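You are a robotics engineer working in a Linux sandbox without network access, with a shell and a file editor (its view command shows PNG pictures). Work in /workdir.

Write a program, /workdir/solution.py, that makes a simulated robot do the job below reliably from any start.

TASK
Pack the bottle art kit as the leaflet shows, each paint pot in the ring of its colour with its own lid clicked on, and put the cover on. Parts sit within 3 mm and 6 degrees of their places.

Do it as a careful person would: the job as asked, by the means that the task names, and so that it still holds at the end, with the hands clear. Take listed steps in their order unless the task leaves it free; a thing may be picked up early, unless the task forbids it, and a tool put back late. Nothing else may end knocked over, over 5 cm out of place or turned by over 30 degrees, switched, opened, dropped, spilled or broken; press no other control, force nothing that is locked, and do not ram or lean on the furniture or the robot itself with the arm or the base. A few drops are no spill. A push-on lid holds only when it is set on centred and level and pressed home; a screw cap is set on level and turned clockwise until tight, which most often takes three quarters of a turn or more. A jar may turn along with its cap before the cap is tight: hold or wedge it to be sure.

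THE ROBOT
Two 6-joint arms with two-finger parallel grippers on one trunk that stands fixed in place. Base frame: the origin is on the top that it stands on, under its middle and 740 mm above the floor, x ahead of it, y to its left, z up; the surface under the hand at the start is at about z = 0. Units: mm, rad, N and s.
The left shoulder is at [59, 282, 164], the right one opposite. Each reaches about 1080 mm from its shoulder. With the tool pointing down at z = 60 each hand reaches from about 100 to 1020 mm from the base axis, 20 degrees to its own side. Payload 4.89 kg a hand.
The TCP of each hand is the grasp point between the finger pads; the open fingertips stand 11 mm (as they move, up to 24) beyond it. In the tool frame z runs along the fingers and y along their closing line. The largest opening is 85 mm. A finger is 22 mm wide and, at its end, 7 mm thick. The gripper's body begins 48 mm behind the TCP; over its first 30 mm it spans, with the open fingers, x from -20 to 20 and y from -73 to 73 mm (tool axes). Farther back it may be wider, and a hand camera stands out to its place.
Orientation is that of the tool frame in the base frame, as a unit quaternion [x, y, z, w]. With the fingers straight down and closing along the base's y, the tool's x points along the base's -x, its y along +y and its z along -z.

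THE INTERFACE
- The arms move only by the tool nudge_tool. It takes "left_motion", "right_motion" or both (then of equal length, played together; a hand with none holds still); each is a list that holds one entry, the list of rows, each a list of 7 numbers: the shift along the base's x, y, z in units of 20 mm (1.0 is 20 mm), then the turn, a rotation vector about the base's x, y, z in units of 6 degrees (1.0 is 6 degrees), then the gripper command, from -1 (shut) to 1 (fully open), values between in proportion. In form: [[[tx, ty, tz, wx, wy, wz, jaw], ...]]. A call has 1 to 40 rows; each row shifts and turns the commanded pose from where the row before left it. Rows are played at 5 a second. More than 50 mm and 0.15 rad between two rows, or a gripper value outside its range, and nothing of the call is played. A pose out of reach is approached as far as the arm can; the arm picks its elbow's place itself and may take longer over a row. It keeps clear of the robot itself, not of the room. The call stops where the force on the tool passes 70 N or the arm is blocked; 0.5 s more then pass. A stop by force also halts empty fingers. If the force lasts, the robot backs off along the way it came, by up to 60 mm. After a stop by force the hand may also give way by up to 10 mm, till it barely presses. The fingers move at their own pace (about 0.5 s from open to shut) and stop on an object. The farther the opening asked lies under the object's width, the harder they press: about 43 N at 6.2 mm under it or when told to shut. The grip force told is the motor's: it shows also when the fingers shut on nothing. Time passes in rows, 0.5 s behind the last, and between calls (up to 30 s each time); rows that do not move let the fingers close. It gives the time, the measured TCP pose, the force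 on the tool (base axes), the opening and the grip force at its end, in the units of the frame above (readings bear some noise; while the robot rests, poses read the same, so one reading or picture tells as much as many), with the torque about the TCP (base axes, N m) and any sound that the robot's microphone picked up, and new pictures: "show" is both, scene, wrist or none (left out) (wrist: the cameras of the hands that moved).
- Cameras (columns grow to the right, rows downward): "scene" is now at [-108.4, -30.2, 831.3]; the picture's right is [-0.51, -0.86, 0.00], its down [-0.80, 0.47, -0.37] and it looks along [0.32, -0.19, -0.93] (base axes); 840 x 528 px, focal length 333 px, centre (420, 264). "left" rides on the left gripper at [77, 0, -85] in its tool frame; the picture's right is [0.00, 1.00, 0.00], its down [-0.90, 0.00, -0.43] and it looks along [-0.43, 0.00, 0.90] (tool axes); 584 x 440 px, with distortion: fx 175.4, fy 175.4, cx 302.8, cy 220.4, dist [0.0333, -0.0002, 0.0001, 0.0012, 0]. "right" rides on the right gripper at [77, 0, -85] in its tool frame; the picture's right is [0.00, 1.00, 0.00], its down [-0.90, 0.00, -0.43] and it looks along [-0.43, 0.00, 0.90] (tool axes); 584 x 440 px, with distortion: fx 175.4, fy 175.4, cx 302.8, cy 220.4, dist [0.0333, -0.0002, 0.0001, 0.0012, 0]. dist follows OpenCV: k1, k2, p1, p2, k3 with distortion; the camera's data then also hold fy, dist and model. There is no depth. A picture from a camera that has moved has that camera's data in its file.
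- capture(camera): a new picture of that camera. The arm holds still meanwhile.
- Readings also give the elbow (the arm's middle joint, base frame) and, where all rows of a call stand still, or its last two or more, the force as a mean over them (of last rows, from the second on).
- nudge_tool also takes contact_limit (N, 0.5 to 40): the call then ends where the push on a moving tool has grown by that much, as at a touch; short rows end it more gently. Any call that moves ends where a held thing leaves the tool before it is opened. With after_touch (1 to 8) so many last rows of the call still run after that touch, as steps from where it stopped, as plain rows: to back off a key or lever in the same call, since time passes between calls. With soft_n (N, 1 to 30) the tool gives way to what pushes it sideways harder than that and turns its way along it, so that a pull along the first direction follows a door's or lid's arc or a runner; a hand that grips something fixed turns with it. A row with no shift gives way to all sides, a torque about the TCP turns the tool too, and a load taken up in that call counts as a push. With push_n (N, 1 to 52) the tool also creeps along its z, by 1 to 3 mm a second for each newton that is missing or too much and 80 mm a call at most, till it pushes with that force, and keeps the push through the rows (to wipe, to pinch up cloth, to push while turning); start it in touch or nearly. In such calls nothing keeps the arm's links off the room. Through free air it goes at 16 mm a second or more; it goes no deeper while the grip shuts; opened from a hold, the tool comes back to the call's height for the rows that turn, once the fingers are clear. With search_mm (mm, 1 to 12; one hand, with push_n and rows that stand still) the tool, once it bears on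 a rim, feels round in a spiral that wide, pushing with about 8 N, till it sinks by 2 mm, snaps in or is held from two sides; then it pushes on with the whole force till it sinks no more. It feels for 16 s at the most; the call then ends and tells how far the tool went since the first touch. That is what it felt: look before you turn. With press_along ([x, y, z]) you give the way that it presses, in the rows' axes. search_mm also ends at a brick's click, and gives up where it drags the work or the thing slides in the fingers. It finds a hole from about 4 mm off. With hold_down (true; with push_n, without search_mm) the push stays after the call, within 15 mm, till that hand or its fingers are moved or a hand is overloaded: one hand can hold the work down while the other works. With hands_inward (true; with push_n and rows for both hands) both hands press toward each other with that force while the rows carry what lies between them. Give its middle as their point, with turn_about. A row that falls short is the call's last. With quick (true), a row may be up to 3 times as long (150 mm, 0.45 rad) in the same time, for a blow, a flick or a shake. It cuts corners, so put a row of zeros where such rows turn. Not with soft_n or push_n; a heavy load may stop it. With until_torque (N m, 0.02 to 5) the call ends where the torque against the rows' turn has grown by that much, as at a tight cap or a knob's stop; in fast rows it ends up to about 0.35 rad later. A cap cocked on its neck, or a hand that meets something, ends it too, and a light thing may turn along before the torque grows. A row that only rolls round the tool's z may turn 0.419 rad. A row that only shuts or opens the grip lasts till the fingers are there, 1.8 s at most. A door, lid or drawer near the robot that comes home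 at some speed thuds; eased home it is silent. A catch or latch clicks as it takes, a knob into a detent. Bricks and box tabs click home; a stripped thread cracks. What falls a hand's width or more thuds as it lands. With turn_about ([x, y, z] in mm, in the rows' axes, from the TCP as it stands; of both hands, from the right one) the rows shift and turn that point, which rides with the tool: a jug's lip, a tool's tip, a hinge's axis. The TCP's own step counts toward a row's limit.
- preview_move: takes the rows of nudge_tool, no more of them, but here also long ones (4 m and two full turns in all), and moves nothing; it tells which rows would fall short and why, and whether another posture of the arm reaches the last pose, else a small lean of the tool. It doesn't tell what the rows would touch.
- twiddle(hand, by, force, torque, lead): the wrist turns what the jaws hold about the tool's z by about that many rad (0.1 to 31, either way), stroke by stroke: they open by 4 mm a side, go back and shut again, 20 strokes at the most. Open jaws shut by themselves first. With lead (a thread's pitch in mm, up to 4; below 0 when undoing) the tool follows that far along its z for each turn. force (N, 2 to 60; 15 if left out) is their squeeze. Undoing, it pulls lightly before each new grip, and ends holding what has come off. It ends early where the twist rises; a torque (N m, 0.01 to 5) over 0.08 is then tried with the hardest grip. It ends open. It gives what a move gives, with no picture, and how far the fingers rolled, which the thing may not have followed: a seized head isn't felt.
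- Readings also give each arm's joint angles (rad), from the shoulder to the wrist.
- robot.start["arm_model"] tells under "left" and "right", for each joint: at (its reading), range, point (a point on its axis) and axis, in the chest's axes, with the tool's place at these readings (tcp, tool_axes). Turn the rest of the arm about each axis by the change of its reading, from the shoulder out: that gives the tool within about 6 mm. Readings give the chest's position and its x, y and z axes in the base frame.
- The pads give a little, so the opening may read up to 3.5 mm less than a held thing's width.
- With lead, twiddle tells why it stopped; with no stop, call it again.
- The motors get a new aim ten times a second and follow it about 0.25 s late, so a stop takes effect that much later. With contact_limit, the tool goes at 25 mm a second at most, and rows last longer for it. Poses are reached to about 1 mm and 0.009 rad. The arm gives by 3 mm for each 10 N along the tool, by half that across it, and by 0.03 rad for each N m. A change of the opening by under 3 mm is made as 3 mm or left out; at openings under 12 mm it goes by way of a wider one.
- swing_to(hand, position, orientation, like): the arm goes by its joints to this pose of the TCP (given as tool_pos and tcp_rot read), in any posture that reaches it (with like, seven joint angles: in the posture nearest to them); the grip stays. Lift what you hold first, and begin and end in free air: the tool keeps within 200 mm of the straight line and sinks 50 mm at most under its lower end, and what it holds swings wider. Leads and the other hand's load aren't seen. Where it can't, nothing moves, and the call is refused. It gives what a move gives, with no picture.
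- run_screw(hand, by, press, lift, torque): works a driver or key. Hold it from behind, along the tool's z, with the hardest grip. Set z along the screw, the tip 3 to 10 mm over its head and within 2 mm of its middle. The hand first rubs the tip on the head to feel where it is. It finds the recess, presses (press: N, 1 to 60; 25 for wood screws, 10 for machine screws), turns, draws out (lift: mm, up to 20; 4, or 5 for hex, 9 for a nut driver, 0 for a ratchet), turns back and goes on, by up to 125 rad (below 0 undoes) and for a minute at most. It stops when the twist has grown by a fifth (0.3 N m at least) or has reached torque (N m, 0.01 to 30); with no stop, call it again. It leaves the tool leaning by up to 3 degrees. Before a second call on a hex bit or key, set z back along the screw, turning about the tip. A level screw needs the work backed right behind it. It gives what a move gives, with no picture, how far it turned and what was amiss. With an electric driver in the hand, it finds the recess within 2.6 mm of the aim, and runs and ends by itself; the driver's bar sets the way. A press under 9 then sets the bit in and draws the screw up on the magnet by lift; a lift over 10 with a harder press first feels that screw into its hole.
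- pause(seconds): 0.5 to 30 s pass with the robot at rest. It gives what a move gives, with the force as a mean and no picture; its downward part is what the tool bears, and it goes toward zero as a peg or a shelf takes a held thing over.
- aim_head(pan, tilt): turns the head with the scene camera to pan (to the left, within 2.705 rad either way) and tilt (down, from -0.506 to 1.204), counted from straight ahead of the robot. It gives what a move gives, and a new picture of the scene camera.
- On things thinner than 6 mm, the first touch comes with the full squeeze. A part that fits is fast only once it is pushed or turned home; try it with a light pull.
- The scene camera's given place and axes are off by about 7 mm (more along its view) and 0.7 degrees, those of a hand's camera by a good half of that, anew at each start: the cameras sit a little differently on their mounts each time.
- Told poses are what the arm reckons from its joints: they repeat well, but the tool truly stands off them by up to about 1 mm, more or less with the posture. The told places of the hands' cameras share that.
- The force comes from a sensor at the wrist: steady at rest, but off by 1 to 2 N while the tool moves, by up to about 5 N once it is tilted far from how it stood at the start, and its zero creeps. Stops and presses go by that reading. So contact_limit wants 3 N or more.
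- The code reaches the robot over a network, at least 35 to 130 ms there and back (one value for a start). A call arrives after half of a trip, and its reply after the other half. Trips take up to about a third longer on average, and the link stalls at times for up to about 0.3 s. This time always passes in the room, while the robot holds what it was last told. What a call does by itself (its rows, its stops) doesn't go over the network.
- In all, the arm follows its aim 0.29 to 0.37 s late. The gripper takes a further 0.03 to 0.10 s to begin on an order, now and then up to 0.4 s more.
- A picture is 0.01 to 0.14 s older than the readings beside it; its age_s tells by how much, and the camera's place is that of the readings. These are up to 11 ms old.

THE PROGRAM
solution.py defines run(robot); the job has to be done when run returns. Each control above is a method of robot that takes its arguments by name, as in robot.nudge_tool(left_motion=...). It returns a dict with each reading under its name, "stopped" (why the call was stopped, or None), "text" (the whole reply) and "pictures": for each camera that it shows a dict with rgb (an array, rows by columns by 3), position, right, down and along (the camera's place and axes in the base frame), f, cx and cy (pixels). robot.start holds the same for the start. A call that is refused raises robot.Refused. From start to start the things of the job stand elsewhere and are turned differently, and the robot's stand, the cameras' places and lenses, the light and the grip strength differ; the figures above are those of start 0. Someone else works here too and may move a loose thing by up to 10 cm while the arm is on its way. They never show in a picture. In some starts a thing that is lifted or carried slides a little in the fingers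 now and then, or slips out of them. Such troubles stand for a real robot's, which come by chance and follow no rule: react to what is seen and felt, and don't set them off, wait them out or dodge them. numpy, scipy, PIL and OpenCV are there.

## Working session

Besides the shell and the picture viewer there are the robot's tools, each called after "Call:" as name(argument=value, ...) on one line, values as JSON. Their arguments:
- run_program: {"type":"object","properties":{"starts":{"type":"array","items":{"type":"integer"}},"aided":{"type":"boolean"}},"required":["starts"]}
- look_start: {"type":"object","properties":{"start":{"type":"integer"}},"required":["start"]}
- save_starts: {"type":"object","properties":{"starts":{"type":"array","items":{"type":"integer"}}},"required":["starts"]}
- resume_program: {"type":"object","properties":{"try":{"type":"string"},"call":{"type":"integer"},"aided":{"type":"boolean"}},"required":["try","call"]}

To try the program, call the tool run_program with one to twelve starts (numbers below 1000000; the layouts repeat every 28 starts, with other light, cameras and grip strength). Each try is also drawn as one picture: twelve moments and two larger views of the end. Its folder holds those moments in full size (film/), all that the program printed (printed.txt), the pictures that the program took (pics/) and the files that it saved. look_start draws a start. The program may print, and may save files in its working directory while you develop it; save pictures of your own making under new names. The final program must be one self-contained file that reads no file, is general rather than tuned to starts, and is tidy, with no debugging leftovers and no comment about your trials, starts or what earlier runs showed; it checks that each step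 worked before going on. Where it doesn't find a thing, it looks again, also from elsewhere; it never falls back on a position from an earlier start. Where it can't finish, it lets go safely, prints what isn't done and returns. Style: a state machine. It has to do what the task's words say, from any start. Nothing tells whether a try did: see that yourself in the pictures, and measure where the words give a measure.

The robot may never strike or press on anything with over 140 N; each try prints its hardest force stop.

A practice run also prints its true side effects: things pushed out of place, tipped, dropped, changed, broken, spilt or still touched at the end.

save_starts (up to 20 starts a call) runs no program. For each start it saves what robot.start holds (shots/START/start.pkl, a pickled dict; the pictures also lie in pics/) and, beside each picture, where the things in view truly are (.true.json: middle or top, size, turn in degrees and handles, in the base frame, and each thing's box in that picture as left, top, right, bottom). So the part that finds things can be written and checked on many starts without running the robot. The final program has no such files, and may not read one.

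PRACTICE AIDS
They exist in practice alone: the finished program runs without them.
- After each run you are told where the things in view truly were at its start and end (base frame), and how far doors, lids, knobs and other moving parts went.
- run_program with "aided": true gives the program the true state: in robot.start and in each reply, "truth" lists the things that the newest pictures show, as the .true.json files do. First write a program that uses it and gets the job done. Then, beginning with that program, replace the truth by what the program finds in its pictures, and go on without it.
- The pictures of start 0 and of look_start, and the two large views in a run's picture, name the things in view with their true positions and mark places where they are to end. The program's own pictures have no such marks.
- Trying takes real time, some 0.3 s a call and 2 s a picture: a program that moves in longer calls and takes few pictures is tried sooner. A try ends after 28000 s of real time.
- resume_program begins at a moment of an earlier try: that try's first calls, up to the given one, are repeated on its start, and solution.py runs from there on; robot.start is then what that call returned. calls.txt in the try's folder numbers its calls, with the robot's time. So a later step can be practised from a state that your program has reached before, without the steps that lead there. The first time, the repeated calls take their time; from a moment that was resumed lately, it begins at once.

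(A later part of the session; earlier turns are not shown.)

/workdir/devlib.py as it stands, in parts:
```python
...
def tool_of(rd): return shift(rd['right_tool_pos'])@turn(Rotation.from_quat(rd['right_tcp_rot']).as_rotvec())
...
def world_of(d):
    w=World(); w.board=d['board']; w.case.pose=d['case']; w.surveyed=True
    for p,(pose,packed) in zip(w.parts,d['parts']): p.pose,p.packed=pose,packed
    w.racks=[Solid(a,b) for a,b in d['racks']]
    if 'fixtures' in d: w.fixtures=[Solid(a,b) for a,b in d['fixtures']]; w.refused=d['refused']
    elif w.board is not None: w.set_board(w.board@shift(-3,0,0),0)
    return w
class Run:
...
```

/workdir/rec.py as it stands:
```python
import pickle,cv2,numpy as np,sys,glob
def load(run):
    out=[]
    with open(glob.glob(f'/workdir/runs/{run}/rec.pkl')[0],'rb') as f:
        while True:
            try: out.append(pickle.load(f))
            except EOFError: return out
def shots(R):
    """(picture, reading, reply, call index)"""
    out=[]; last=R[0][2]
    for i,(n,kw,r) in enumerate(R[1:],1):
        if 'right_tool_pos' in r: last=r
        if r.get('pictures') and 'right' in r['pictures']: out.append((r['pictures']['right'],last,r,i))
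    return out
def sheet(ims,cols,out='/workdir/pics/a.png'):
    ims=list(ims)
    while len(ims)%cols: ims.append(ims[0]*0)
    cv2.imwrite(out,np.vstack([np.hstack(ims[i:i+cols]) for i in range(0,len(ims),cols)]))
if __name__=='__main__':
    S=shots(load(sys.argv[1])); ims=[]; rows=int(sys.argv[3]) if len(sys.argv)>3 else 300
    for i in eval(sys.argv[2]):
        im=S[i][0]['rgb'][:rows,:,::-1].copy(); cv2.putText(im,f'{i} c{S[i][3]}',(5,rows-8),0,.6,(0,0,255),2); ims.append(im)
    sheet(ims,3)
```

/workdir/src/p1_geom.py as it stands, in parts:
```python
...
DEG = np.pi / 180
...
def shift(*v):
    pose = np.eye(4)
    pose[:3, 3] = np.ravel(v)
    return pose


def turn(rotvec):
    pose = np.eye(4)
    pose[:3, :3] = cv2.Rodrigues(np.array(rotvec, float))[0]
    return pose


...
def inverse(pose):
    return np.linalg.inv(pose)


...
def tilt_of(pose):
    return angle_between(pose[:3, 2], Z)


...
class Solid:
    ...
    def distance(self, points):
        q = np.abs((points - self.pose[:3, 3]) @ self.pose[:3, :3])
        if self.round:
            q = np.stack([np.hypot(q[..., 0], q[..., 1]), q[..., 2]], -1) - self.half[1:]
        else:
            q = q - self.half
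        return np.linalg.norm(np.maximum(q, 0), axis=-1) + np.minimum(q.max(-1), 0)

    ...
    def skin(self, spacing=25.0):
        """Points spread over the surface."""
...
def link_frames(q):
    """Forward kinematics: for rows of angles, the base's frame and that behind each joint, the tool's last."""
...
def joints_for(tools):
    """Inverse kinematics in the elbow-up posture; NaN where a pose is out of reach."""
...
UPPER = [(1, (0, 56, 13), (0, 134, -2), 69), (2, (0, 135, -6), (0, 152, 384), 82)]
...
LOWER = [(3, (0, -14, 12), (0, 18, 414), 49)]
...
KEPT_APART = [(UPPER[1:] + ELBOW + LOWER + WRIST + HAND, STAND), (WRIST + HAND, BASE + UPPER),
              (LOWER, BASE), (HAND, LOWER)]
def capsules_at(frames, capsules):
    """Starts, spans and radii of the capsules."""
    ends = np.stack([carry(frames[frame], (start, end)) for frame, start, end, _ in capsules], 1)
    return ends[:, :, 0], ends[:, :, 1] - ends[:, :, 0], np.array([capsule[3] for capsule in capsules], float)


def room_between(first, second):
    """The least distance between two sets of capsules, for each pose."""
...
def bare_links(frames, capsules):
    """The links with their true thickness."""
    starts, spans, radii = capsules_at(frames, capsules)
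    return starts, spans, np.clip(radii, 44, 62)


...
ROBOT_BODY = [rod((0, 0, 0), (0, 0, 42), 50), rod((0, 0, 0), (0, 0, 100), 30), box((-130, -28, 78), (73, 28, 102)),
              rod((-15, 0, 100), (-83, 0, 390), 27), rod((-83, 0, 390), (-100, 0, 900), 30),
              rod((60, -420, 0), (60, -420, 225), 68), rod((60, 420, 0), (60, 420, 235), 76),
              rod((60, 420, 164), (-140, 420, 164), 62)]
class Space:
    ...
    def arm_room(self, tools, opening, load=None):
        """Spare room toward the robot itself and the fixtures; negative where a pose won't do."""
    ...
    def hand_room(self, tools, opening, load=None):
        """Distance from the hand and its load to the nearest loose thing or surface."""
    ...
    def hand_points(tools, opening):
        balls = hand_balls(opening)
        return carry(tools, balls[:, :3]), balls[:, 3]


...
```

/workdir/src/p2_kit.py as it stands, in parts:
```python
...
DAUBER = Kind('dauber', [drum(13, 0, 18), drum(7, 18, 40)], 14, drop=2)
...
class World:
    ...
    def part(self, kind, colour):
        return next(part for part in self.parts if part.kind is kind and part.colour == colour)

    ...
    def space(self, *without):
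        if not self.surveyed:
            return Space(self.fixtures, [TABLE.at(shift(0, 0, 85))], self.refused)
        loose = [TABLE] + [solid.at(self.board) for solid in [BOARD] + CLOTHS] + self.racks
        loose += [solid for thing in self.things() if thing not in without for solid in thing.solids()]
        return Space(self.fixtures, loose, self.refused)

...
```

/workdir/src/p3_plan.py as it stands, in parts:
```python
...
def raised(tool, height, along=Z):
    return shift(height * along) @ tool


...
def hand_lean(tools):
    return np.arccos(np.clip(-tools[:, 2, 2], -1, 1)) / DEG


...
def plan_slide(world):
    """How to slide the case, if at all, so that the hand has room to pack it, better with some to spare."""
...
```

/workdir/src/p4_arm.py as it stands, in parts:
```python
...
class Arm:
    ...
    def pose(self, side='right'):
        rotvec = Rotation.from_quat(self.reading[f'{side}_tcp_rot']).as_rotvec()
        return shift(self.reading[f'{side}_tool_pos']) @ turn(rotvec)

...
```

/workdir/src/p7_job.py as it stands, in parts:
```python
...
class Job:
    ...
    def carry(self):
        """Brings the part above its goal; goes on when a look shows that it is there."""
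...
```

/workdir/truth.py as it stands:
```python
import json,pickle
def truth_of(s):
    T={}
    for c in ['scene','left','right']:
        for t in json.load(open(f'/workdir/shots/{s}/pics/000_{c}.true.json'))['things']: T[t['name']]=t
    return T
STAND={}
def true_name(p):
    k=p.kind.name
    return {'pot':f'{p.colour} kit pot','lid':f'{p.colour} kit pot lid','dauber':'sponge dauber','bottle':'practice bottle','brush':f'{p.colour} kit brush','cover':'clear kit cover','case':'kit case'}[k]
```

```bash
cd /workdir && cat > t59.py <<'EOF'
from devlib import *
R=Run('035_start162')
def detail(space,tools,opening,load):
    q=joints_for(tools); frames=link_frames(q)
    out={}
    for i,(a,b) in enumerate(KEPT_APART): out['apart%d'%i]=room_between(capsules_at(frames,a),capsules_at(frames,b))-4
    hand,hr=space.hand_points(tools,opening)
    out['hand']=np.min([(s.distance(hand)-hr).min(1)-5 for s in space.fixed+ROBOT_BODY],0)
    if load is not None:
        held=carry(tools,load)
        out['load_body']=np.min([s.distance(held).min(1)-4 for s in space.fixed+ROBOT_BODY],0)
        out['load_links']=room_between((held,0*held,np.zeros(len(load))),bare_links(frames,UPPER+LOWER))-6
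    out['q']=q[0]/DEG
    return out
if __name__=='__main__':
  for n in (423,425,429,743):
    d=R.D[n]; w=world_of(d); p=w.parts[d['part']]
    nxt=min(k for k in R.D if k>n); w.case.pose=R.D[nxt]['case']
    print(n,'case',w.case.pose[:3,3],tilt_of(w.case.pose)/DEG,'tool',R.tool(n)[:3,3])
    held=R.D[nxt]['held'] if R.D[nxt]['held'] is not None else d['held']
    for spin in p.kind.spins:
        tool=w.case.pose@p.place@spin@inverse(held)
        tools=np.array([raised(tool,h,w.case.pose[:3,2]) for h in (0,4.5,18,40,55)])
        print(detail(w.space(p),tools,21,carry(held,p.kind.skin)))
  for i in range(421,431):
    nm,kw,r=R.R[i]
    print(i,nm,np.round(r['right_tool_pos'],1),r['right_ft_force'],r.get('stopped'))
EOF
python3 t59.py; cat src/p4_arm.py
```

```text
423 case [ 163.13 -206.92   30.63] 4.8295065319229105 tool [ 154.  -205.9  140.7]
{'apart0': array([163.2 , 164.34, 168.28, 176.25, 178.88]), 'apart1': array([33.44, 37.04, 47.85, 63.67, 69.7 ]), 'apart2': array([30.23, 33.72, 44.31, 61.81, 73.81]), 'apart3': array([71.14, 71.28, 71.71, 72.45, 72.96]), 'hand': array([97.07, 96.87, 96.28, 95.32, 95.18]), 'load_body': array([48.93, 48.96, 49.07, 49.26, 49.41]), 'load_links': array([44.44, 40.5 , 28.93, 11.31,  0.7 ]), 'q': array([  33.94,  -41.01,  153.5 ,  116.52,   92.77, -152.55])}
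{'apart0': array([162.86, 164.01, 167.96, 175.95, 178.48]), 'apart1': array([22.09, 23.16, 27.27, 36.55, 44.43]), 'apart2': array([29.7 , 33.21, 43.83, 61.39, 73.42]), 'apart3': array([71.41, 71.55, 71.99, 72.73, 73.24]), 'hand': array([96.36, 96.16, 95.57, 94.61, 94.46]), 'load_body': array([48.93, 48.96, 49.07, 49.26, 49.41]), 'load_links': array([44.32, 40.37, 28.79, 11.14,  0.51]), 'q': array([ 33.82, -41.31, 153.57, 116.28,  92.59,  27.33])}
425 case [ 162.77 -206.9    30.55] 4.343023628611045 tool [ 154.8 -207.3  116.7]
{'apart0': array([164.38, 165.57, 169.64, 177.8 , 180.61]), 'apart1': array([33.43, 37.04, 47.86, 62.02, 68.06]), 'apart2': array([30.08, 33.58, 44.19, 61.72, 73.73]), 'apart3': array([72.04, 72.18, 72.63, 73.38, 73.9 ]), 'hand': array([96.69, 96.49, 95.88, 94.9 , 94.71]), 'load_body': array([49.64, 49.65, 49.67, 49.72, 49.76]), 'load_links': array([42.96, 38.98, 27.3 ,  9.45, -1.33]), 'q': array([  33.05,  -41.38,  153.51,  115.96,   92.15, -153.17])}
{'apart0': array([164.04, 165.23, 169.32, 177.51, 180.22]), 'apart1': array([20.5 , 21.59, 25.74, 35.11, 43.08]), 'apart2': array([29.56, 33.07, 43.72, 61.3 , 73.35]), 'apart3': array([72.31, 72.45, 72.9 , 73.66, 74.18]), 'hand': array([95.98, 95.77, 95.17, 94.19, 93.98]), 'load_body': array([49.64, 49.65, 49.67, 49.72, 49.76]), 'load_links': array([42.84, 38.86, 27.16,  9.28, -1.53]), 'q': array([ 32.92, -41.68, 153.58, 115.72,  91.96,  26.71])}
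429 case [ 162.77 -206.9    30.55] 4.343023628611045 tool [ 463.4 -453.1  132.7]
{'apart0': array([164.38, 165.57, 169.64, 177.8 , 180.61]), 'apart1': array([33.43, 37.04, 47.86, 62.02, 68.06]), 'apart2': array([30.08, 33.58, 44.19, 61.72, 73.73]), 'apart3': array([72.04, 72.18, 72.63, 73.38, 73.9 ]), 'hand': array([96.69, 96.49, 95.88, 94.9 , 94.71]), 'load_body': array([49.64, 49.65, 49.67, 49.72, 49.76]), 'load_links': array([42.96, 38.98, 27.3 ,  9.45, -1.33]), 'q': array([  33.05,  -41.38,  153.51,  115.96,   92.15, -153.17])}
{'apart0': array([164.04, 165.23, 169.32, 177.51, 180.22]), 'apart1': array([20.5 , 21.59, 25.74, 35.11, 43.08]), 'apart2': array([29.56, 33.07, 43.72, 61.3 , 73.35]), 'apart3': array([72.31, 72.45, 72.9 , 73.66, 74.18]), 'hand': array([95.98, 95.77, 95.17, 94.19, 93.98]), 'load_body': array([49.64, 49.65, 49.67, 49.72, 49.76]), 'load_links': array([42.84, 38.86, 27.16,  9.28, -1.53]), 'q': array([ 32.92, -41.68, 153.58, 115.72,  91.96,  26.71])}
743 case [ 163.14 -206.43   29.77] 3.8705201359378476 tool [ 149.7 -207.1  140.9]
{'apart0': array([169.97, 171.27, 175.61, 183.99, 187.78]), 'apart1': array([61.62, 62.42, 65.45, 71.55, 70.07]), 'apart2': array([ 65.69,  68.75,  78.03,  93.46, 104.08]), 'apart3': array([79.91, 80.1 , 80.66, 81.6 , 82.24]), 'hand': array([112.21, 112.  , 111.37, 110.36, 110.13]), 'load_body': array([49.29, 49.29, 49.29, 49.29, 49.29]), 'load_links': array([ 36.71,  32.53,  20.16,   0.85, -11.24]), 'q': array([  26.22,  -33.62,  148.15,  106.64,   87.16, -160.42])}
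{'apart0': array([155.79, 157.06, 161.39, 169.91, 171.75]), 'apart1': array([ 4.5 ,  8.38, 20.  , 31.79, 38.09]), 'apart2': array([-0.85,  2.92, 14.35, 33.24, 46.18]), 'apart3': array([61.25, 61.33, 61.59, 62.08, 62.45]), 'hand': array([84.6 , 84.43, 83.93, 83.14, 82.91]), 'load_body': array([49.29, 49.29, 49.29, 49.29, 49.29]), 'load_links': array([54.44, 50.84, 40.41, 25.07, 16.27]), 'q': array([ 42.22, -45.09, 158.08, 126.19,  99.35,  34.69])}
421 nudge_tool [ 448.4 -532.4  146. ] [-0.7, -0.4, -2.2] None
422 nudge_tool [ 154.  -205.9  140.7] [-0.1, -0.1, -2.1] None


# ---------------------------------------------------------------------------
# Moving the arms
# ---------------------------------------------------------------------------
class Trouble(Exception):
    """A step did not work out; the state machine decides how to go on."""


class Stuck(Exception):
    """The job cannot be finished."""


class Arm:
    """The right arm, which does the work, and the parking of the left one."""

    def __init__(self, robot, refused):
        self.robot, self.reading, self.refused = robot, robot.start, refused
        self.opening = FULL_OPENING
        self.heard_click = False

    def pose(self, side='right'):
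        rotvec = Rotation.from_quat(self.reading[f'{side}_tcp_rot']).as_rotvec()
        return shift(self.reading[f'{side}_tool_pos']) @ turn(rotvec)

    @property
    def yaw(self):
        return yaw_of(self.pose() @ DOWN.T)

    @property
    def width(self):
        return self.reading['right_gripper_width']

    @property
    def force(self):
        return np.array(self.reading['right_ft_force'])

    def play(self, tools, side='right', **options):
        """Goes through the poses, one a row, and tells whether the call was stopped."""
        jaw = 2 * (self.opening if side == 'right' else FULL_OPENING) / FULL_OPENING - 1
        steps = np.diff(tools[:, :3, 3], axis=0) / 20
        turns = rotvec_of(tools[1:] @ inverse(tools[:-1])) / (6 * DEG)
        rows = np.column_stack([steps, turns, np.full(len(steps), jaw)]).tolist()
        for first in range(0, len(rows), 40):
            self.reading = self.robot.nudge_tool(**{f'{side}_motion': [rows[first:first + 40]]}, **options)
            self.heard_click |= any('heard' in line and ('snap' in line or 'click' in line)
                                    for line in self.reading['text'].splitlines())
            LOG('  call', REC.n, self.pose()[:3, 3], 'F', self.force, 'w', self.width, (self.reading['stopped'] or '')[:90], [l for l in self.reading['text'].splitlines() if 'heard' in l]) if self.reading['stopped'] or 'heard' in self.reading['text'] else 0  #DBG
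            if self.reading['stopped'] or gap(self.pose(side), tools[min(first + 40, len(rows))]) > 20:
                break
        return bool(self.reading['stopped'])

    def fell_short(self, tools):
        """Tells whether the arm did not get to the last of the poses, and if so notes the one that it refused."""
        misses = mismatch(tools, self.pose(), 100)
        if misses[-1] < 3.5 + 0.3 * np.linalg.norm(self.force):
            return False
        self.refused.append(tools[min(misses.argmin() + 1, len(tools) - 1)])
        LOG('  SHORT', REC.n, misses[-1], self.refused[-1][:3, 3], joints_for(self.refused[-1][None])[0] / DEG)  #DBG
        return True

    def follow(self, legs, step=40.0):
        """Moves through free air along legs (end pose, extra turns), pausing for a row at each corner."""
        tools = [self.pose()]
        for end, extra_turns in legs:
            if gap(tools[-1], end) > 0.3 or angle_of(end @ inverse(tools[-1])) > 0.003:
                tools += list(blend(tools[-1], end, extra_turns, step, 0.14))[int(len(tools) == 1):]
        if len(tools) > 1:
            if self.play(np.array(tools)) and 'left the tool' in self.reading['stopped']:
                raise Trouble('the load has moved in the fingers')
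            if self.fell_short(np.array(tools)):
                raise Trouble('the arm was held up on its way')

    def feel(self, stages, limit):
        """Moves through stages (end pose, mm a row), but no farther than a touch; tells whether it touched."""
        tools = [self.pose()]
        for end, step in stages:
            tools += list(blend(tools[-1], end, 0, step, 0.05))[1:]
        touched = self.play(np.array(tools), contact_limit=limit)
        if not touched and self.fell_short(np.array(tools)):
            self.play(blend(self.pose(), tools[0], 0, 10))
            raise Trouble('the arm does not reach that far')
        return touched

    def stay(self, rows=1, **options):
        return self.play(np.array([self.pose()] * (rows + 1)), **options)

    def set_opening(self, opening):
        self.opening = opening
        self.stay()

    def withdraw(self, height, along=Z):
        """Draws back in a straight line, also out of a press."""
        goal = raised(self.pose(), height, along)
        for _ in range(3):
            self.play(blend(self.pose(), goal, 0, 14))
            if gap(self.pose(), goal) < 3:
                return
        raise Trouble('the hand does not come free')

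    def park_left(self):
        """Draws the left arm back and folds it upright, out of the right one's way."""
        start = self.pose('left')
        drawn = shift(430 - start[0, 3], 0, 0) @ start
        first = joints_for((MIRROR @ drawn @ MIRROR)[None])[0]
        upright = np.r_[first[0], PARKED[1:5], first[5]]
        joints = np.vstack([np.linspace(first, upright, 18), np.linspace(upright, PARKED, 18)[1:]])
        tools = np.concatenate([blend(start, drawn, step=40), MIRROR @ link_frames(joints)[-1] @ MIRROR])
        if self.play(tools, 'left') or gap(self.pose('left'), tools[-1]) > 40:
            raise Trouble('the left arm could not be parked')Traceback (most recent call last):
  File "/workdir/t59.py", line 27, in <module>
    print(i,nm,np.round(r['right_tool_pos'],1),r['right_ft_force'],r.get('stopped'))
                        ~^^^^^^^^^^^^^^^^^^
KeyError: 'right_tool_pos'
```

```bash
cd /workdir && cat src/p2_kit.py
```

```text
# ---------------------------------------------------------------------------
# The kit. Round parts have their axis along their z, the others lie along their x.
# ---------------------------------------------------------------------------
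BOARD_TOP = 9.0
RACK_HEIGHT = 10.0          # of a brush in its rack above the board
FOAM_TOP = 21.0             # above the case's foot; the case's frame lies in the foam's top
WELL_DEPTH, POCKET_DEPTH, BRUSH_REST = 12.0, 7.0, 10.7
WELLS = {'green': (-1, 51), 'yellow': (-48, 51), 'blue': (-95, 51),
         'black': (-1, 5), 'white': (-48, 5), 'red': (-95, 5)}
DAUBER_HOLE, POCKET, POCKET_HALF = (42, 28), (90, 21), (24.35, 47.25)
BRUSH_LINES = {'purple': -60, 'orange': -34}
LID_SEAT = 22.8             # of a lid's rim above the foot of its pot


class Kind:
    """Shape of a part and how to take hold of it.

    spins: turns about z that leave the part's place the same; entry: how far above its place it
    meets that place's rim; drop: how far it may slide into its place by itself.
    """

    def __init__(self, name, solids, width=0.0, spins=24, entry=WELL_DEPTH, drop=0.0):
        self.name, self.solids, self.width, self.entry, self.drop = name, solids, width, entry, drop
        self.round = spins > 2
        self.spins = [turn(k * 2 * np.pi / spins * Z) for k in range(spins)]
        self.skin = np.vstack([solid.skin() for solid in solids])
        self.middle = (self.skin.max(0) + self.skin.min(0)) / 2
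        self.grasps = []            # those that serve to put the part in its place
        self.makeshifts = []        # those that only serve to get it out of a tight spot

    def grasps_at(self, pinch, beyond, leans, cost=0.0, edge=0.0, width=None, frames=None):
        """Grasps as (tool pose in the part's frame, width, cost), closing along the y of the frames or the spins.

        pinch: the point between the pads; beyond: how far the fingertips reach past it; leans: angles between
        the fingers and the frame's z, the best first; edge: how far the point lies beside the pads' middle.
        """
        width, grasps = width or self.width, []
        frames = frames or self.spins[:(len(self.spins) + 1) // 2]
        frames = [frame @ turn(half * np.pi * Z) for half in (0, 1) for frame in frames]
        for lean, sign, less, frame in itertools.product(leans, (1, -1), (0, 2.5), frames):
            if sign > 0 or lean % 180:
                hand = shift(pinch) @ frame @ turn(sign * lean * DEG * Y) @ DOWN
                grasps.append((hand @ shift(sign * edge, 0, beyond - less - fingertip(width)), width,
                               cost + min(abs(lean - leans[0]), 45) / 6 + 1.6 * less))
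        return grasps


def drum(radius, low, high):
    return rod((0, 0, low), (0, 0, high), radius)


def foam():
    """The case's foam, as the blocks around and under the bottle's pocket."""
    (left, near), (right, far) = np.subtract(POCKET, POCKET_HALF), np.add(POCKET, POCKET_HALF)
    blocks = ((-120, -75, left, 75, 0), (right, -75, 120, 75, 0), (0, -75, 120, near, 0), (0, far, 120, 75, 0),
              (0, -75, 120, 75, -POCKET_DEPTH))
    return [box((x0, y0, -WELL_DEPTH), (x1, y1, top)) for x0, y0, x1, y1, top in blocks]


POT = Kind('pot', [drum(14, 0, 22), drum(12, 22, 30)], 28, drop=6)
LID = Kind('lid', [drum(15.5, 0, 11)], 31, entry=7.2, drop=1)
DAUBER = Kind('dauber', [drum(13, 0, 18), drum(7, 18, 40)], 14, drop=2)
BRUSH = Kind('brush', [drum(5, -79.5, 79.5)], 10, entry=7, drop=3.5)
BOTTLE = Kind('bottle', [box((-46, -23, 0), (23, 23, 19)), rod((23, 0, 9.5), (46, 0, 9.5), 9)], 45,
              spins=1, entry=POCKET_DEPTH, drop=4.5)
COVER = Kind('cover', [box((-124.5, -79.5, 0), (124.5, 79.5, 54)), box((-30, -8, 54), (30, 8, 72))], 16,
             spins=2, drop=1)
CASE_BODY = [box((-126, -81, -FOAM_TOP), (126, 81, -WELL_DEPTH))] + foam()
CRADLES = [box((x - 4, -74, 0), (x + 4, -20, 13)) for x in (-40, 40)]
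CASE = Kind('case', CASE_BODY + CRADLES, spins=1)

ANY_LEAN, UPSIDE_DOWN = (0, 15, 30, 45, 60, 75, 90, 120), (180, 165, 150, 135, 120)
POT.grasps = POT.grasps_at((0, 0, 16), 4.5, ANY_LEAN) + POT.grasps_at((0, 0, 10), 4.5, UPSIDE_DOWN, 4)
LID.grasps = (LID.grasps_at((0, 0, 6), 3.8, (0, 12, 24, 36, 48, 60, 90))
              + LID.grasps_at((0, 0, 3), 4.5, UPSIDE_DOWN[:3], 4)
              + LID.grasps_at((0, 0, 2), 3, UPSIDE_DOWN[3:], 6, edge=-5))
DAUBER.grasps = DAUBER.grasps_at((0, 0, 30), 7, ANY_LEAN)
BRUSH.grasps = [grasp for along in (-5, -20, 10)
                for grasp in BRUSH.grasps_at((0, 0, along), 6, (90, 75, 105, 60, 120), along != -5)]
BOTTLE.grasps = BOTTLE.grasps_at((-4, 0, 9.5), 4, (0, 15))
COVER.grasps = COVER.grasps_at((0, 0, 64), 6, (0, 12))

ON_EDGE, ALL_ROUND = [turn(90 * DEG * X), turn(-90 * DEG * X)], range(0, 91, 15)
POT.makeshifts = (POT.grasps_at((0, 0, 27), 4, ANY_LEAN, width=25) + POT.grasps_at((0, 0, 4), 4, UPSIDE_DOWN)
                  + POT.grasps_at((0, 0, 15), -3, ALL_ROUND, width=30, frames=ON_EDGE))
LID.makeshifts = LID.grasps_at((0, 0, 5.2), -5, ALL_ROUND, width=10.4, frames=ON_EDGE)
DAUBER.makeshifts = (DAUBER.grasps_at((0, 0, 35), 3, ANY_LEAN)
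                     + DAUBER.grasps_at((0, 0, 9), 3, ANY_LEAN + UPSIDE_DOWN, 3, width=24))
BRUSH.makeshifts = [grasp for along in (-55, -38, 28) for grasp in BRUSH.grasps_at((0, 0, along), 5, (90, 70, 110))]
BOTTLE.makeshifts = [grasp for along in (-4, -20, -38, 10)
                     for grasp in BOTTLE.grasps_at((along, 0, 9.5), 3, (0, 15, 30, 45))
                     + BOTTLE.grasps_at((along, 0, 9.5), -8, (0, 20), width=18, frames=ON_EDGE)]
BOTTLE.makeshifts += BOTTLE.grasps_at((37, 0, 9.5), 5, (0, 20), 3, width=15,
                                      frames=[turn(roll * DEG * X) for roll in range(-90, 91, 30)])


class Part:
    """A thing of the kit, where it was last seen, and its place in the case."""

    def __init__(self, kind, colour, place=None):
        self.kind, self.colour, self.place = kind, colour, place
        self.pose = None
        self.packed = False
        self.home = False           # heard to click, or felt to be all the way down
        self.missed_at = []         # where it was taken to be and was not

    def __str__(self):
        return f'{self.colour} {self.kind.name}'

    def solids(self):
        return [] if self.pose is None else [solid.at(self.pose) for solid in self.kind.solids]

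    def middle(self):
        return carry(self.pose, self.kind.middle)


def leaflet_order():
    """The parts in the order in which the leaflet packs them."""
    parts = []
    for row in (('green', 'yellow', 'blue'), ('black', 'white', 'red')):
        parts += [Part(POT, colour, shift(*WELLS[colour], -WELL_DEPTH)) for colour in row]
        parts += [Part(LID, colour, shift(*WELLS[colour], LID_SEAT - WELL_DEPTH)) for colour in row]
    parts.append(Part(DAUBER, 'sponge', shift(*DAUBER_HOLE, -WELL_DEPTH)))
    parts.append(Part(BOTTLE, 'white', shift(*POCKET, -POCKET_DEPTH) @ turn(90 * DEG * Z)))
    parts += [Part(BRUSH, colour, shift(5, y, BRUSH_REST) @ turn(90 * DEG * Y)) for colour, y in BRUSH_LINES.items()]
    parts.append(Part(COVER, 'clear', shift(0, 0, -WELL_DEPTH)))
    return parts


# The work place, in the frame of the board: its origin lies under the middle of the board's far edge.
BOARD = box((-340, -430, -20), (0, 430, BOARD_TOP))
WORK_AREA = box((-640, -540, -10), (130, 540, 150))
LEAFLET_WIDTH, LEAFLET_LEAN = 434.0, turn(33 * DEG * Y)
LEAFLET = box((0, -LEAFLET_WIDTH / 2 - 14, 0), (40, LEAFLET_WIDTH / 2 + 14, 310)).at(shift(2, 0, 0) @ LEAFLET_LEAN)
CLOTHS = [box((-340, 480, 0), (0, 700, 45)), box((-340, -700, 0), (0, -480, 45))]
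WALLS = [box((228, -1500, 0), (400, 1500, 1500)), box((128, -1500, 430), (400, 1500, 900)),         # with the shelf
         box((-1000, 715, 0), (400, 900, 1500))]


class World:
    """What is known of the things on the table."""

    def __init__(self):
        self.board = None
        self.fixtures = [solid.at(shift(482, 0, 0)) for solid in WALLS[:2]]
        self.case = Part(CASE, 'kit')
        self.parts = leaflet_order()
        self.racks = []
        self.refused = []
        self.surveyed = False
        self.offers = []  #DBG

    def part(self, kind, colour):
        return next(part for part in self.parts if part.kind is kind and part.colour == colour)

    def things(self):
        return [thing for thing in [self.case] + self.parts if thing.pose is not None]

    def set_board(self, board, leaflet_shift):
        self.board = board
        self.fixtures = [solid.at(board) for solid in WALLS + [LEAFLET.at(shift(leaflet_shift * Y))]]

    def set_case(self, pose):
        """What is packed goes along with the case."""
        for part in self.parts:
            if part.packed:
                part.pose = pose @ inverse(self.case.pose) @ part.pose
        self.case.pose = pose

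    def ground(self, points, with_case=True):
        """Height of the table, the board, the case's foam or its pocket under each point."""
        on_board = (np.abs(carry(inverse(self.board @ BOARD.pose), points)[:, :2]) < BOARD.half[:2]).all(1)
        height = np.where(on_board, BOARD_TOP, 0.0)
        if with_case and self.case.pose is not None:
            local = carry(inverse(self.case.pose), points)
            level = points[:, 2] - local[:, 2] - POCKET_DEPTH * (np.abs(local[:, :2] - POCKET) < POCKET_HALF).all(1)
            height = np.where((np.abs(local[:, :2]) < (120, 75)).all(1), level, height)
        return height

    def note_racks(self):
        """A brush that lies above the board lies in a rack."""
        for brush in self.things():
            if brush.kind is BRUSH and brush.pose[2, 3] > BOARD_TOP + RACK_HEIGHT:
                frame = shift(*brush.pose[:2, 3], BOARD_TOP) @ swing(X, unit(brush.pose[:3, 2] * (1, 1, 0)))
                self.racks += [box((x - 5, -12, 0), (x + 5, 12, 20)).at(frame) for x in (-45, 35)]

    def space(self, *without):
        if not self.surveyed:
            return Space(self.fixtures, [TABLE.at(shift(0, 0, 85))], self.refused)
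        loose = [TABLE] + [solid.at(self.board) for solid in [BOARD] + CLOTHS] + self.racks
        loose += [solid for thing in self.things() if thing not in without for solid in thing.solids()]
        return Space(self.fixtures, loose, self.refused)

    def offset(self, part):
        """How far the part is from its place: sideways and upward in mm, and in degrees."""
        place = self.case.pose @ part.place
        away = (part.middle() - carry(place, part.kind.middle)) @ self.case.pose[:3, :3]
        if part.kind.round:
            angle = angle_between(part.pose[:3, 2], place[:3, 2])
        else:
            angle = min(angle_of(inverse(place @ spin) @ part.pose) for spin in part.kind.spins)
        return np.hypot(*away[:2]), away[2], angle / DEG
```

```bash
cd /workdir && cat > t60.py <<'EOF'
from devlib import *
R=Run('035_start162')
for i in list(range(420,431))+list(range(740,747)):
    nm,kw,r=R.R[i]
    T={t['name']:t for t in r.get('truth') or []}
    ex=[(k,T[k]['centre'],T[k]['tilt']) for k in ('clear kit cover','sponge dauber','kit case') if k in T]
    print(i,nm,np.round(r.get('right_tool_pos',[0]),1),r.get('right_ft_force'),r.get('stopped'),len(kw.get('right_motion',[[]])[0]),ex)
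EOF
python3 t60.py; grep -n "case" runs/035_start162/log.txt | head -8; cat t_plan.py
```

```text
420 capture [0] None None 0 [('clear kit cover', [449.0, -533.0, 45.0], 0), ('sponge dauber', [201.0, -175.0, 40.0], 4), ('kit case', [164.0, -207.0, 26.0], 4)]
421 nudge_tool [ 448.4 -532.4  146. ] [-0.7, -0.4, -2.2] None 4 [('clear kit cover', [449.0, -533.0, 100.0], 0), ('sponge dauber', [201.0, -175.0, 40.0], 4), ('kit case', [164.0, -207.0, 26.0], 4)]
422 nudge_tool [ 154.  -205.9  140.7] [-0.1, -0.1, -2.1] None 25 [('clear kit cover', [158.0, -206.0, 94.0], 5), ('sponge dauber', [194.0, -176.0, 43.0], 46), ('kit case', [164.0, -207.0, 26.0], 4)]
423 capture [0] None None 0 [('clear kit cover', [158.0, -207.0, 94.0], 5), ('sponge dauber', [194.0, -176.0, 43.0], 46), ('kit case', [164.0, -207.0, 26.0], 4)]
424 nudge_tool [ 154.8 -207.3  116.7] [-0.2, 0.0, -2.2] None 6 [('clear kit cover', [159.0, -207.0, 71.0], 5), ('sponge dauber', [194.0, -176.0, 43.0], 46), ('kit case', [164.0, -207.0, 26.0], 4)]
425 capture [0] None None 0 [('clear kit cover', [159.0, -207.0, 71.0], 5), ('sponge dauber', [194.0, -176.0, 43.0], 46), ('kit case', [164.0, -207.0, 26.0], 4)]
426 nudge_tool [ 154.9 -207.7  141.5] [-0.4, -0.2, -2.1] None 2 [('clear kit cover', [159.0, -208.0, 95.0], 5), ('sponge dauber', [194.0, -176.0, 43.0], 46), ('kit case', [164.0, -207.0, 26.0], 4)]
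427 nudge_tool [ 155.6 -207.2  180.4] [1.0, 0.0, -6.6] None 3 [('clear kit cover', [166.0, -206.0, 135.0], 17), ('sponge dauber', [194.0, -176.0, 43.0], 46), ('kit case', [164.0, -207.0, 26.0], 4)]
428 nudge_tool [ 463.4 -453.1  132.7] [-0.7, -0.4, -1.9] None 23 [('clear kit cover', [468.0, -453.0, 86.0], 10), ('sponge dauber', [194.0, -176.0, 43.0], 46), ('kit case', [164.0, -207.0, 26.0], 4)]
429 capture [0] None None 0 [('clear kit cover', [468.0, -453.0, 86.0], 10), ('sponge dauber', [194.0, -176.0, 43.0], 46), ('kit case', [164.0, -207.0, 26.0], 4)]
430 nudge_tool [ 464.  -453.6  113.6] [-0.3, -0.1, -1.7] stopped in row 6 (right hand): the force on the tool changed by as much as was asked; the commanded pose now lies on the row's line, as far along as the tool got 21 [('clear kit cover', [469.0, -453.0, 67.0], 10), ('sponge dauber', [194.0, -176.0, 43.0], 46), ('kit case', [164.0, -207.0, 26.0], 4)]
740 capture [0] None None 0 [('clear kit cover', [465.0, -453.0, 45.0], 0), ('sponge dauber', [201.0, -174.0, 40.0], 4), ('kit case', [164.0, -207.0, 26.0], 4)]
741 nudge_tool [ 460.3 -453.8  148.1] [-0.4, -0.2, -3.2] None 4 [('clear kit cover', [465.0, -453.0, 100.0], 0), ('sponge dauber', [201.0, -174.0, 40.0], 4), ('kit case', [164.0, -207.0, 26.0], 4)]
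742 nudge_tool [ 149.7 -207.1  140.9] [-0.2, -0.2, -2.2] None 26 [('clear kit cover', [158.0, -206.0, 93.0], 4), ('sponge dauber', [201.0, -174.0, 40.0], 4), ('kit case', [164.0, -207.0, 26.0], 4)]
743 capture [0] None None 0 [('clear kit cover', [158.0, -206.0, 93.0], 4), ('sponge dauber', [201.0, -174.0, 40.0], 4), ('kit case', [164.0, -207.0, 26.0], 4)]
744 nudge_tool [ 150.3 -206.8  180. ] [2.0, 0.9, -5.1] None 3 [('clear kit cover', [159.0, -205.0, 133.0], 5), ('sponge dauber', [201.0, -174.0, 40.0], 4), ('kit case', [164.0, -207.0, 26.0], 4)]
745 nudge_tool [ 460.  -453.9  134. ] [-0.2, 0.7, -2.6] None 23 [('clear kit cover', [465.0, -453.0, 86.0], 0), ('sponge dauber', [201.0, -174.0, 40.0], 4), ('kit case', [164.0, -207.0, 26.0], 4)]
746 capture [0] None None 0 [('clear kit cover', [465.0, -453.0, 86.0], 0), ('sponge dauber', [201.0, -174.0, 40.0], 4), ('kit case', [164.0, -207.0, 26.0], 4)]
1:case 0.69 [166.19, -215.92, 20.0]
2:case 0.67 [159.55, -218.1, 30.0]
23:  case 0.98 393.47 [0.24, 0.09, 0.29, 0.07, -0.15, 0.04]
25:  case 0.98 395.27 [-0.28, 1.17, 0.06, -0.03, -0.13, -0.45]
32:  case 0.94 374.37 [-0.08, 0.12, 0.04, 0.08, 0.13, -0.05]
35:  case 0.98 372.7 [0.18, 0.25, 0.04, -0.02, -0.07, 0.14]
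38:  case 0.95 362.35 [-0.15, 0.07, -0.03, 0.01, 0.03, -0.11]
41:  case 0.93 372.88 [-0.03, -0.17, 0.06, 0.1, -0.07, -0.0]
from devlib import *
from truth import *
import time,sys
def world_of(s):
    T=truth_of(s); w=World(); w.surveyed=True
    b=T['purple kit brush']['centre']
    w.set_board(shift(b[0]+235,b[1]+269.5,0),{19:-36,1:-108,4:-64,12:-48,13:-40,3:-30}.get(s,0))
    for p in [w.case]+w.parts:
        t=T.get(true_name(p))
        if t is None:
            if p.kind is BRUSH: t=dict(T['purple kit brush']); t['centre']=[b[0]-50,b[1],24]
            else: continue
        p.pose=true_pose(p,t)
    w.note_racks()
    return w
if __name__=='__main__':
  for s in (range(int(sys.argv[1]),28,2) if len(sys.argv)<3 else eval(sys.argv[2])):
    t0=time.time(); w=world_of(s); tool=shift(350,-100,150)@DOWN; out=[]
    d=plan_slide(w)
    if d is not None: out.append(f'SLIDE {d}'); w.case.pose=shift(d)@w.case.pose
    for p in w.parts:
      for _ in range(4*(p.pose is not None)):
        T=plan_transfer(w,p,tool) or plan_clearing(w,p,tool)
        if T is None: out.append(f'{p}: FAIL'); break
        k=T.pick; q=T.part; held=inverse(k.grasp); pl=T.places(held)
        r1=plan_route(w.space(),tool,raised(k.tool,LOOK_HEIGHT,k.along),k.opening)
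        r2=plan_route(w.space(q),raised(k.tool,LOOK_HEIGHT,k.along),raised(pl[0][1],ABOVE_PLACE,T.surface()[:3,2]),q.kind.width,carry(held,q.kind.skin))
        if r1 is None or r2 is None or k.cost+pl[0][0]>8 or T.spot is not None: out.append(f"{q.colour[:3]}{q.kind.name[0]} l{hand_lean(k.tool[None])[0]:.0f}/{hand_lean(pl[0][1][None])[0]:.0f} o{k.opening-q.kind.width} c{k.cost:.0f}/{pl[0][0]:.0f}"+(' R1' if r1 is None else '')+(' R2' if r2 is None else '')+('' if T.spot is None else f' {q.middle().round()}->{carry(T.spot,q.kind.middle).round()}'))
        tool=raised(pl[0][1],55); q.pose=T.goal()
        if T.spot is None: break
      p.pose=w.case.pose@p.place; p.packed=True
    print(s,f'{time.time()-t0:.0f}s',' | '.join(out),flush=True)
```

```bash
cd /workdir && cat > t61.py <<'EOF'
from devlib import *
R=Run('035_start162')
for a,c in ((420,422),(740,742)):
    d=R.D[min(k for k in R.D if k>a)]; w=world_of(d); p=w.parts[d['part']]; held=d['held']
    start=tool_of(R.R[c-1][2])
    rows=np.array(R.R[c][1]['right_motion'][0]); T=[start]
    for r in rows:
        t=turn(r[3:6]*6*DEG)@shift(-T[-1][:3,3])@T[-1]; t[:3,3]=T[-1][:3,3]+20*r[:3]; T.append(t)
    T=np.array(T); sp=w.space(p); load=carry(held,p.kind.skin)
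    fine=carry(held,np.vstack([s.skin(3) for s in p.kind.solids]))
    da=w.part(DAUBER,'sponge')
    print('dauber top',carry(da.pose,(0,0,40)))
    for t in T:
        print(t[:3,3].round(),'lean %.1f'%hand_lean(t[None])[0],'room',sp.hand_room(t[None],16,load).round(1),sp.hand_room(t[None],16,fine).round(1),'arm',sp.arm_room(t[None],16,load).round(1),'lowest',carry(t,load)[:,2].min().round(1))
EOF
python3 t61.py
```

```text
dauber top [ 199.35 -174.7    61.16]
[ 448. -532.  146.] lean 0.2 room [20.8] [19.3] arm [74.5] lowest 63.6
[ 441. -507.  146.] lean 0.1 room [32.6] [32.6] arm [74.5] lowest 63.6
[ 433. -481.  146.] lean 0.2 room [36.4] [35.1] arm [74.5] lowest 63.3
[ 425. -456.  146.] lean 0.3 room [34.1] [34.1] arm [74.5] lowest 62.9
[ 417. -430.  146.] lean 0.5 room [34.6] [34.5] arm [74.5] lowest 62.5
[ 409. -405.  146.] lean 0.6 room [33.6] [33.5] arm [53.9] lowest 62.2
[ 401. -379.  146.] lean 0.8 room [30.2] [29.2] arm [32.2] lowest 61.8
[ 393. -354.  146.] lean 0.9 room [22.2] [21.] arm [9.7] lowest 61.4
[ 385. -328.  146.] lean 1.1 room [20.8] [18.6] arm [13.9] lowest 61.1
[ 377. -303.  146.] lean 1.2 room [9.8] [9.4] arm [21.1] lowest 60.7
[ 369. -277.  146.] lean 1.4 room [7.3] [7.] arm [28.4] lowest 60.4
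[ 362. -252.  146.] lean 1.5 room [7.5] [7.5] arm [35.7] lowest 60.0
[ 354. -226.  146.] lean 1.7 room [9.] [8.6] arm [43.] lowest 59.6
[ 346. -201.  146.] lean 1.8 room [8.6] [8.] arm [50.4] lowest 59.3
[ 338. -175.  146.] lean 2.0 room [9.1] [7.5] arm [57.8] lowest 58.9
[ 330. -150.  146.] lean 2.1 room [2.4] [-1.9] arm [65.2] lowest 58.6
[ 330. -150.  146.] lean 2.1 room [2.4] [-1.9] arm [65.2] lowest 58.6
[ 305. -158.  146.] lean 2.5 room [6.3] [6.] arm [72.1] lowest 57.8
[ 280. -166.  146.] lean 2.8 room [6.] [6.] arm [71.9] lowest 57.0
[ 255. -174.  146.] lean 3.1 room [7.9] [7.9] arm [71.9] lowest 56.3
[ 229. -182.  146.] lean 3.4 room [8.2] [8.2] arm [58.] lowest 55.5
[ 204. -190.  146.] lean 3.8 room [11.] [10.7] arm [38.5] lowest 54.8
[ 179. -198.  146.] lean 4.1 room [10.6] [10.6] arm [21.2] lowest 54.0
[ 154. -206.  146.] lean 4.4 room [17.3] [17.2] arm [6.8] lowest 53.3
[ 154. -206.  146.] lean 4.4 room [17.3] [17.2] arm [6.8] lowest 53.3
[ 154. -206.  140.] lean 4.4 room [14.2] [14.] arm [10.7] lowest 47.6
dauber top [ 199.65 -174.08   60.18]
[ 460. -454.  148.] lean 11.9 room [54.2] [54.2] arm [44.6] lowest 62.8
[ 460. -454.  166.] lean 11.9 room [60.] [60.] arm [44.7] lowest 80.3
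[ 460. -454.  183.] lean 11.9 room [60.] [60.] arm [44.8] lowest 97.8
[ 460. -454.  183.] lean 11.9 room [60.] [60.] arm [44.8] lowest 97.8
[ 449. -428.  183.] lean 11.9 room [60.] [60.] arm [19.7] lowest 97.8
[ 439. -403.  183.] lean 11.9 room [60.] [60.] arm [7.3] lowest 97.8
[ 428. -378.  183.] lean 11.9 room [60.] [60.] arm [14.6] lowest 97.8
[ 417. -353.  183.] lean 11.9 room [60.] [60.] arm [21.8] lowest 97.8
[ 406. -327.  183.] lean 11.9 room [55.6] [55.6] arm [29.] lowest 97.8
[ 395. -302.  183.] lean 11.9 room [51.9] [51.8] arm [35.7] lowest 97.8
[ 384. -277.  183.] lean 11.9 room [49.6] [49.6] arm [42.2] lowest 97.8
[ 373. -251.  183.] lean 11.9 room [48.9] [48.8] arm [49.1] lowest 97.8
[ 363. -226.  183.] lean 11.9 room [49.5] [48.9] arm [58.] lowest 97.8
[ 352. -201.  183.] lean 11.9 room [45.2] [44.5] arm [67.1] lowest 97.8
[ 341. -175.  183.] lean 11.9 room [41.5] [41.3] arm [68.9] lowest 97.8
[ 330. -150.  183.] lean 11.9 room [39.5] [39.5] arm [67.5] lowest 97.8
[ 330. -150.  183.] lean 11.9 room [39.5] [39.5] arm [67.5] lowest 97.8
[ 304. -158.  183.] lean 12.5 room [39.6] [39.3] arm [67.1] lowest 98.0
[ 279. -166.  183.] lean 13.1 room [45.7] [45.7] arm [66.6] lowest 96.8
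[ 253. -174.  183.] lean 13.7 room [46.3] [46.3] arm [66.1] lowest 95.7
[ 227. -183.  183.] lean 14.3 room [46.7] [46.6] arm [62.9] lowest 94.5
[ 202. -191.  183.] lean 14.9 room [47.8] [47.6] arm [41.9] lowest 93.3
[ 176. -199.  183.] lean 15.4 room [47.6] [47.6] arm [22.6] lowest 92.2
[ 151. -207.  183.] lean 16.0 room [49.6] [49.6] arm [6.] lowest 91.0
[ 151. -207.  183.] lean 16.0 room [49.6] [49.6] arm [6.] lowest 91.0
[ 151. -207.  162.] lean 16.0 room [29.8] [29.8] arm [14.6] lowest 70.0
[ 151. -207.  141.] lean 16.0 room [13.9] [13.8] arm [25.7] lowest 49.0
```

```bash
cd /workdir && cat > t62.py <<'EOF'
from devlib import *
R=Run('035_start162')
for i in list(range(39,48)):
    nm,kw,r=R.R[i]
    T={t['name']:t for t in r.get('truth') or []}
    ex=[(k,T[k]['centre'],T[k]['yaw'],T[k]['tilt']) for k in ('kit case',) if k in T]
    rows=np.array(kw.get('right_motion',[[np.zeros(7)]])[0])
    print(i,nm,np.round(r.get('right_tool_pos',[0]),1),r.get('right_ft_force'),(r.get('stopped') or '')[:60],len(rows),(rows[:,:3].sum(0)*20).round(1),kw.get('contact_limit'),ex)
for n in sorted(R.D):
    if 39<n<50:
        w=world_of(R.D[n]); print(n,w.case.pose[:3,3],plan_slide(w))
EOF
python3 t62.py; for r in runs/0[23]*; do if grep -q "w 0.0 stopped" $r/log.txt 2>/dev/null; then head -40 $r/log.txt | grep -H --label=$r "call 4[0-9] .*w 0.0" | cut -c1-130; fi; done
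```

```text
39 capture [0] None  1 [0. 0. 0.] None [('kit case', [160.0, -211.0, 26.0], 7.0, 4)]
40 nudge_tool [ 156.8 -203.2  101.5] [-0.3, 0.1, 0.7]  2 [  6.5 -22.8 -24.6] None [('kit case', [160.0, -211.0, 26.0], 7.0, 4)]
41 capture [0] None  1 [0. 0. 0.] None [('kit case', [160.0, -211.0, 26.0], 7.0, 4)]
42 nudge_tool [ 156.5 -203.    45.2] [-0.2, -0.1, 1.0]  17 [ -0.3   0.3 -55.6] 4.0 [('kit case', [160.0, -211.0, 26.0], 7.0, 4)]
43 nudge_tool [ 162.4 -199.6   47. ] [-0.7, -1.0, 1.4] stopped in row 6 (right hand): the force on the tool changed 10 [19.5 11.4  0.7] 15 [('kit case', [164.0, -208.0, 26.0], 6.0, 3)]
44 nudge_tool [ 160.8 -200.2   45.3] [0.4, 0.0, 0.6]  2 [-1.3 -0.8  0. ] 15 [('kit case', [163.0, -208.0, 26.0], 6.0, 4)]
45 nudge_tool [ 160.8 -200.8  100.7] [0.4, -0.1, 0.2]  4 [ 0.  0. 55.] None [('kit case', [163.0, -208.0, 26.0], 6.0, 4)]
46 capture [0] None  1 [0. 0. 0.] None [('kit case', [163.0, -208.0, 26.0], 6.0, 4)]
47 nudge_tool [235.7 195.3  97.7] [-0.2, -0.2, 0.1]  11 [ 74.9 396.   -2. ] None [('kit case', [163.0, -208.0, 26.0], 6.0, 4)]
41 [ 159.32 -211.09   29.65] [17.32 10.    0.  ]
46 [ 163.27 -208.95   29.95] [20.  0.  0.]
48 [ 162.85 -207.82   29.98] None
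runs/020_start1:  call 43 [169.3, -30.4, 46.7] F [0.9, -1.1, 3.6] w 0.0 stopped in row 8 (right hand): the force on the tool chang
runs/024_start50:  call 42 [163.4, -203.7, 43.9] F [0.8, 0.1, -0.3] w 0.0 stopped in row 6 (right hand): the force on the tool cha
runs/024_start50:  call 49 [180.7, -202.2, 45.0] F [0.6, 0.1, -0.7] w 0.0 stopped in row 9 (right hand): the force on the tool cha
runs/027_start57:  call 43 [170.7, -29.6, 45.6] F [-0.5, -0.4, 0.7] w 0.0 stopped in row 8 (right hand): the force on the tool cha
runs/031_start134:  call 42 [165.2, -202.0, 46.5] F [-0.2, -0.2, -0.7] w 0.0 stopped in row 6 (right hand): the force on the tool 
runs/031_start134:  call 49 [170.4, -201.7, 47.3] F [0.2, 0.5, -0.6] w 0.0 stopped in row 6 (right hand): the force on the tool ch
runs/035_start162:  call 43 [162.4, -199.6, 47.0] F [-0.7, -1.0, 1.4] w 0.0 stopped in row 6 (right hand): the force on the tool c
```

```bash
cd /workdir && cat > t63.py <<'EOF'
from devlib import *
import sys
def head(run,n=70):
    out=[]
    with open(f'/workdir/runs/{run}/rec.pkl','rb') as f:
        try:
            for _ in range(n): out.append(pickle.load(f))
        except EOFError: pass
    return out
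for run in sorted(os.path.basename(r) for r in glob.glob('/workdir/runs/0[23]*')):
    if not os.path.exists(f'runs/{run}/rec.pkl'): continue
    H=head(run)
    for i,(nm,kw,r) in enumerate(H):
        if kw.get('contact_limit')==15:
            rows=np.array(kw['right_motion'][0])
            if len(rows)<4: continue
            def case(r): 
                return next(((t['centre'][:2],t['yaw'],t['tilt']) for t in r.get('truth') or [] if t['name']=='kit case'),None)
            p0=np.array(H[i-1][2]['right_tool_pos'])
            print(run,i,len(rows),(rows[:,:3].sum(0)*20).round(1),'went',(np.array(r['right_tool_pos'])-p0).round(1),r['right_ft_force'],(r['stopped'] or '')[:18],case(H[i-1][2]),case(r))
EOF
python3 t63.py; python3 - <<'EOF'
import pickle
with open('/workdir/runs/035_start162/rec.pkl','rb') as f:
    for i in range(44): x=pickle.load(f)
print(x[2]['text'][:1500])
EOF
```

```text
020_start1 43 10 [22.6 -0.8  0.1] went [11.1 -0.7  1.7] [0.9, -1.1, 3.6] stopped in row 8 ( ([155.0, -31.0], -89.0, 6) ([163.0, -31.0], -89.0, 2)
020_start1 50 9 [22.3 -0.7 -0. ] went [20.8 -1.   0.9] [-5.2, -0.7, 3.1]  ([162.0, -31.0], -89.0, 6) ([178.0, -33.0], -89.0, 0)
024_start29 43 9 [22.3 -0.8  0.1] went [21.4 -1.2  1.3] [-3.8, 0.6, 2.0]  ([155.0, -31.0], -89.0, 6) ([172.0, -32.0], -89.0, 0)
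024_start50 42 9 [22.3  0.4  0.8] went [ 6.  -0.5  0.2] [0.8, 0.1, -0.3] stopped in row 6 ( ([160.0, -211.0], 7.0, 4) ([165.0, -210.0], 7.0, 3)
024_start50 49 9 [21.9 -0.4  0.2] went [18.1 -0.3  0.4] [0.6, 0.1, -0.7] stopped in row 9 ( ([165.0, -210.0], 7.0, 4) ([181.0, -210.0], 7.0, 0)
027_start57 43 13 [32.4  0.3  0.4] went [12.2  0.4  1.2] [-0.5, -0.4, 0.7] stopped in row 8 ( ([155.0, -31.0], -89.0, 6) ([166.0, -31.0], -89.0, 2)
027_start57 50 9 [21.7 -0.5  0.6] went [19.5 -0.8  2. ] [-10.8, -5.6, 13.7]  ([165.0, -31.0], -89.0, 7) ([180.0, -33.0], -89.0, 0)
031_start134 42 9 [22.1 -0.2  0.5] went [7.7 0.3 1. ] [-0.2, -0.2, -0.7] stopped in row 6 ( ([160.0, -211.0], 7.0, 4) ([165.0, -210.0], 7.0, 3)
031_start134 49 9 [22.5 -0.5  0.7] went [ 8.2 -0.8  1.6] [0.2, 0.5, -0.6] stopped in row 6 ( ([165.0, -210.0], 7.0, 4) ([171.0, -209.0], 6.0, 0)
032_start141 43 13 [32.2 -0.   0.6] went [31.  -0.5  1. ] [-11.7, -6.4, 18.4]  ([155.0, -31.0], -89.0, 6) ([182.0, -33.0], -88.0, 0)
035_start162 43 10 [19.5 11.4  0.7] went [5.9 3.4 1.8] [-0.7, -1.0, 1.4] stopped in row 6 ( ([160.0, -211.0], 7.0, 4) ([164.0, -208.0], 6.0, 3)
clock: 109.3
left_tool_pos: [-73.5, 186.2, 715.2]
left_tcp_rot: [0.706, 0.708, 0.002, 0.001]
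left_ft_force: [0.4, 0.7, 0.5]
left_wrist_torque: [-0.11, 0.04, 0.0]
left_gripper_width: 85.1
left_finger_force: 0.1
left_joint angles: [1.573, 0.002, 0.0, 0.347, 0.347, 1.574, 0.005]
left_elbow: [52.9, 419.9, 589.1]
right_tool_pos: [162.4, -199.6, 47.0]
right_tcp_rot: [0.665, 0.743, -0.023, 0.075]
right_ft_force: [-0.7, -1.0, 1.4]
right_wrist_torque: [0.06, 0.03, 0.02]
right_gripper_width: 0.0
right_finger_force: 28.5
right_joint angles: [0.726, -0.367, 0.0, 2.704, 2.307, 1.724, 2.187]
right_elbow: [-58.9, -516.1, 561.0]
right joints allow a turn about the tool's z of: [0.873, -5.236]
chest position: [0.2, 0.1, 163.8]
chest axes: [[1.0, 0.0, 0.0], [0.0, 1.0, 0.0], [0.0, 0.0, 1.0]]
head pan, tilt: [-0.271, 1.133]
stopped in row 6 (right hand): the force on the tool changed by as much as was asked; the commanded pose now lies on the row's line, as far along as the tool got
```

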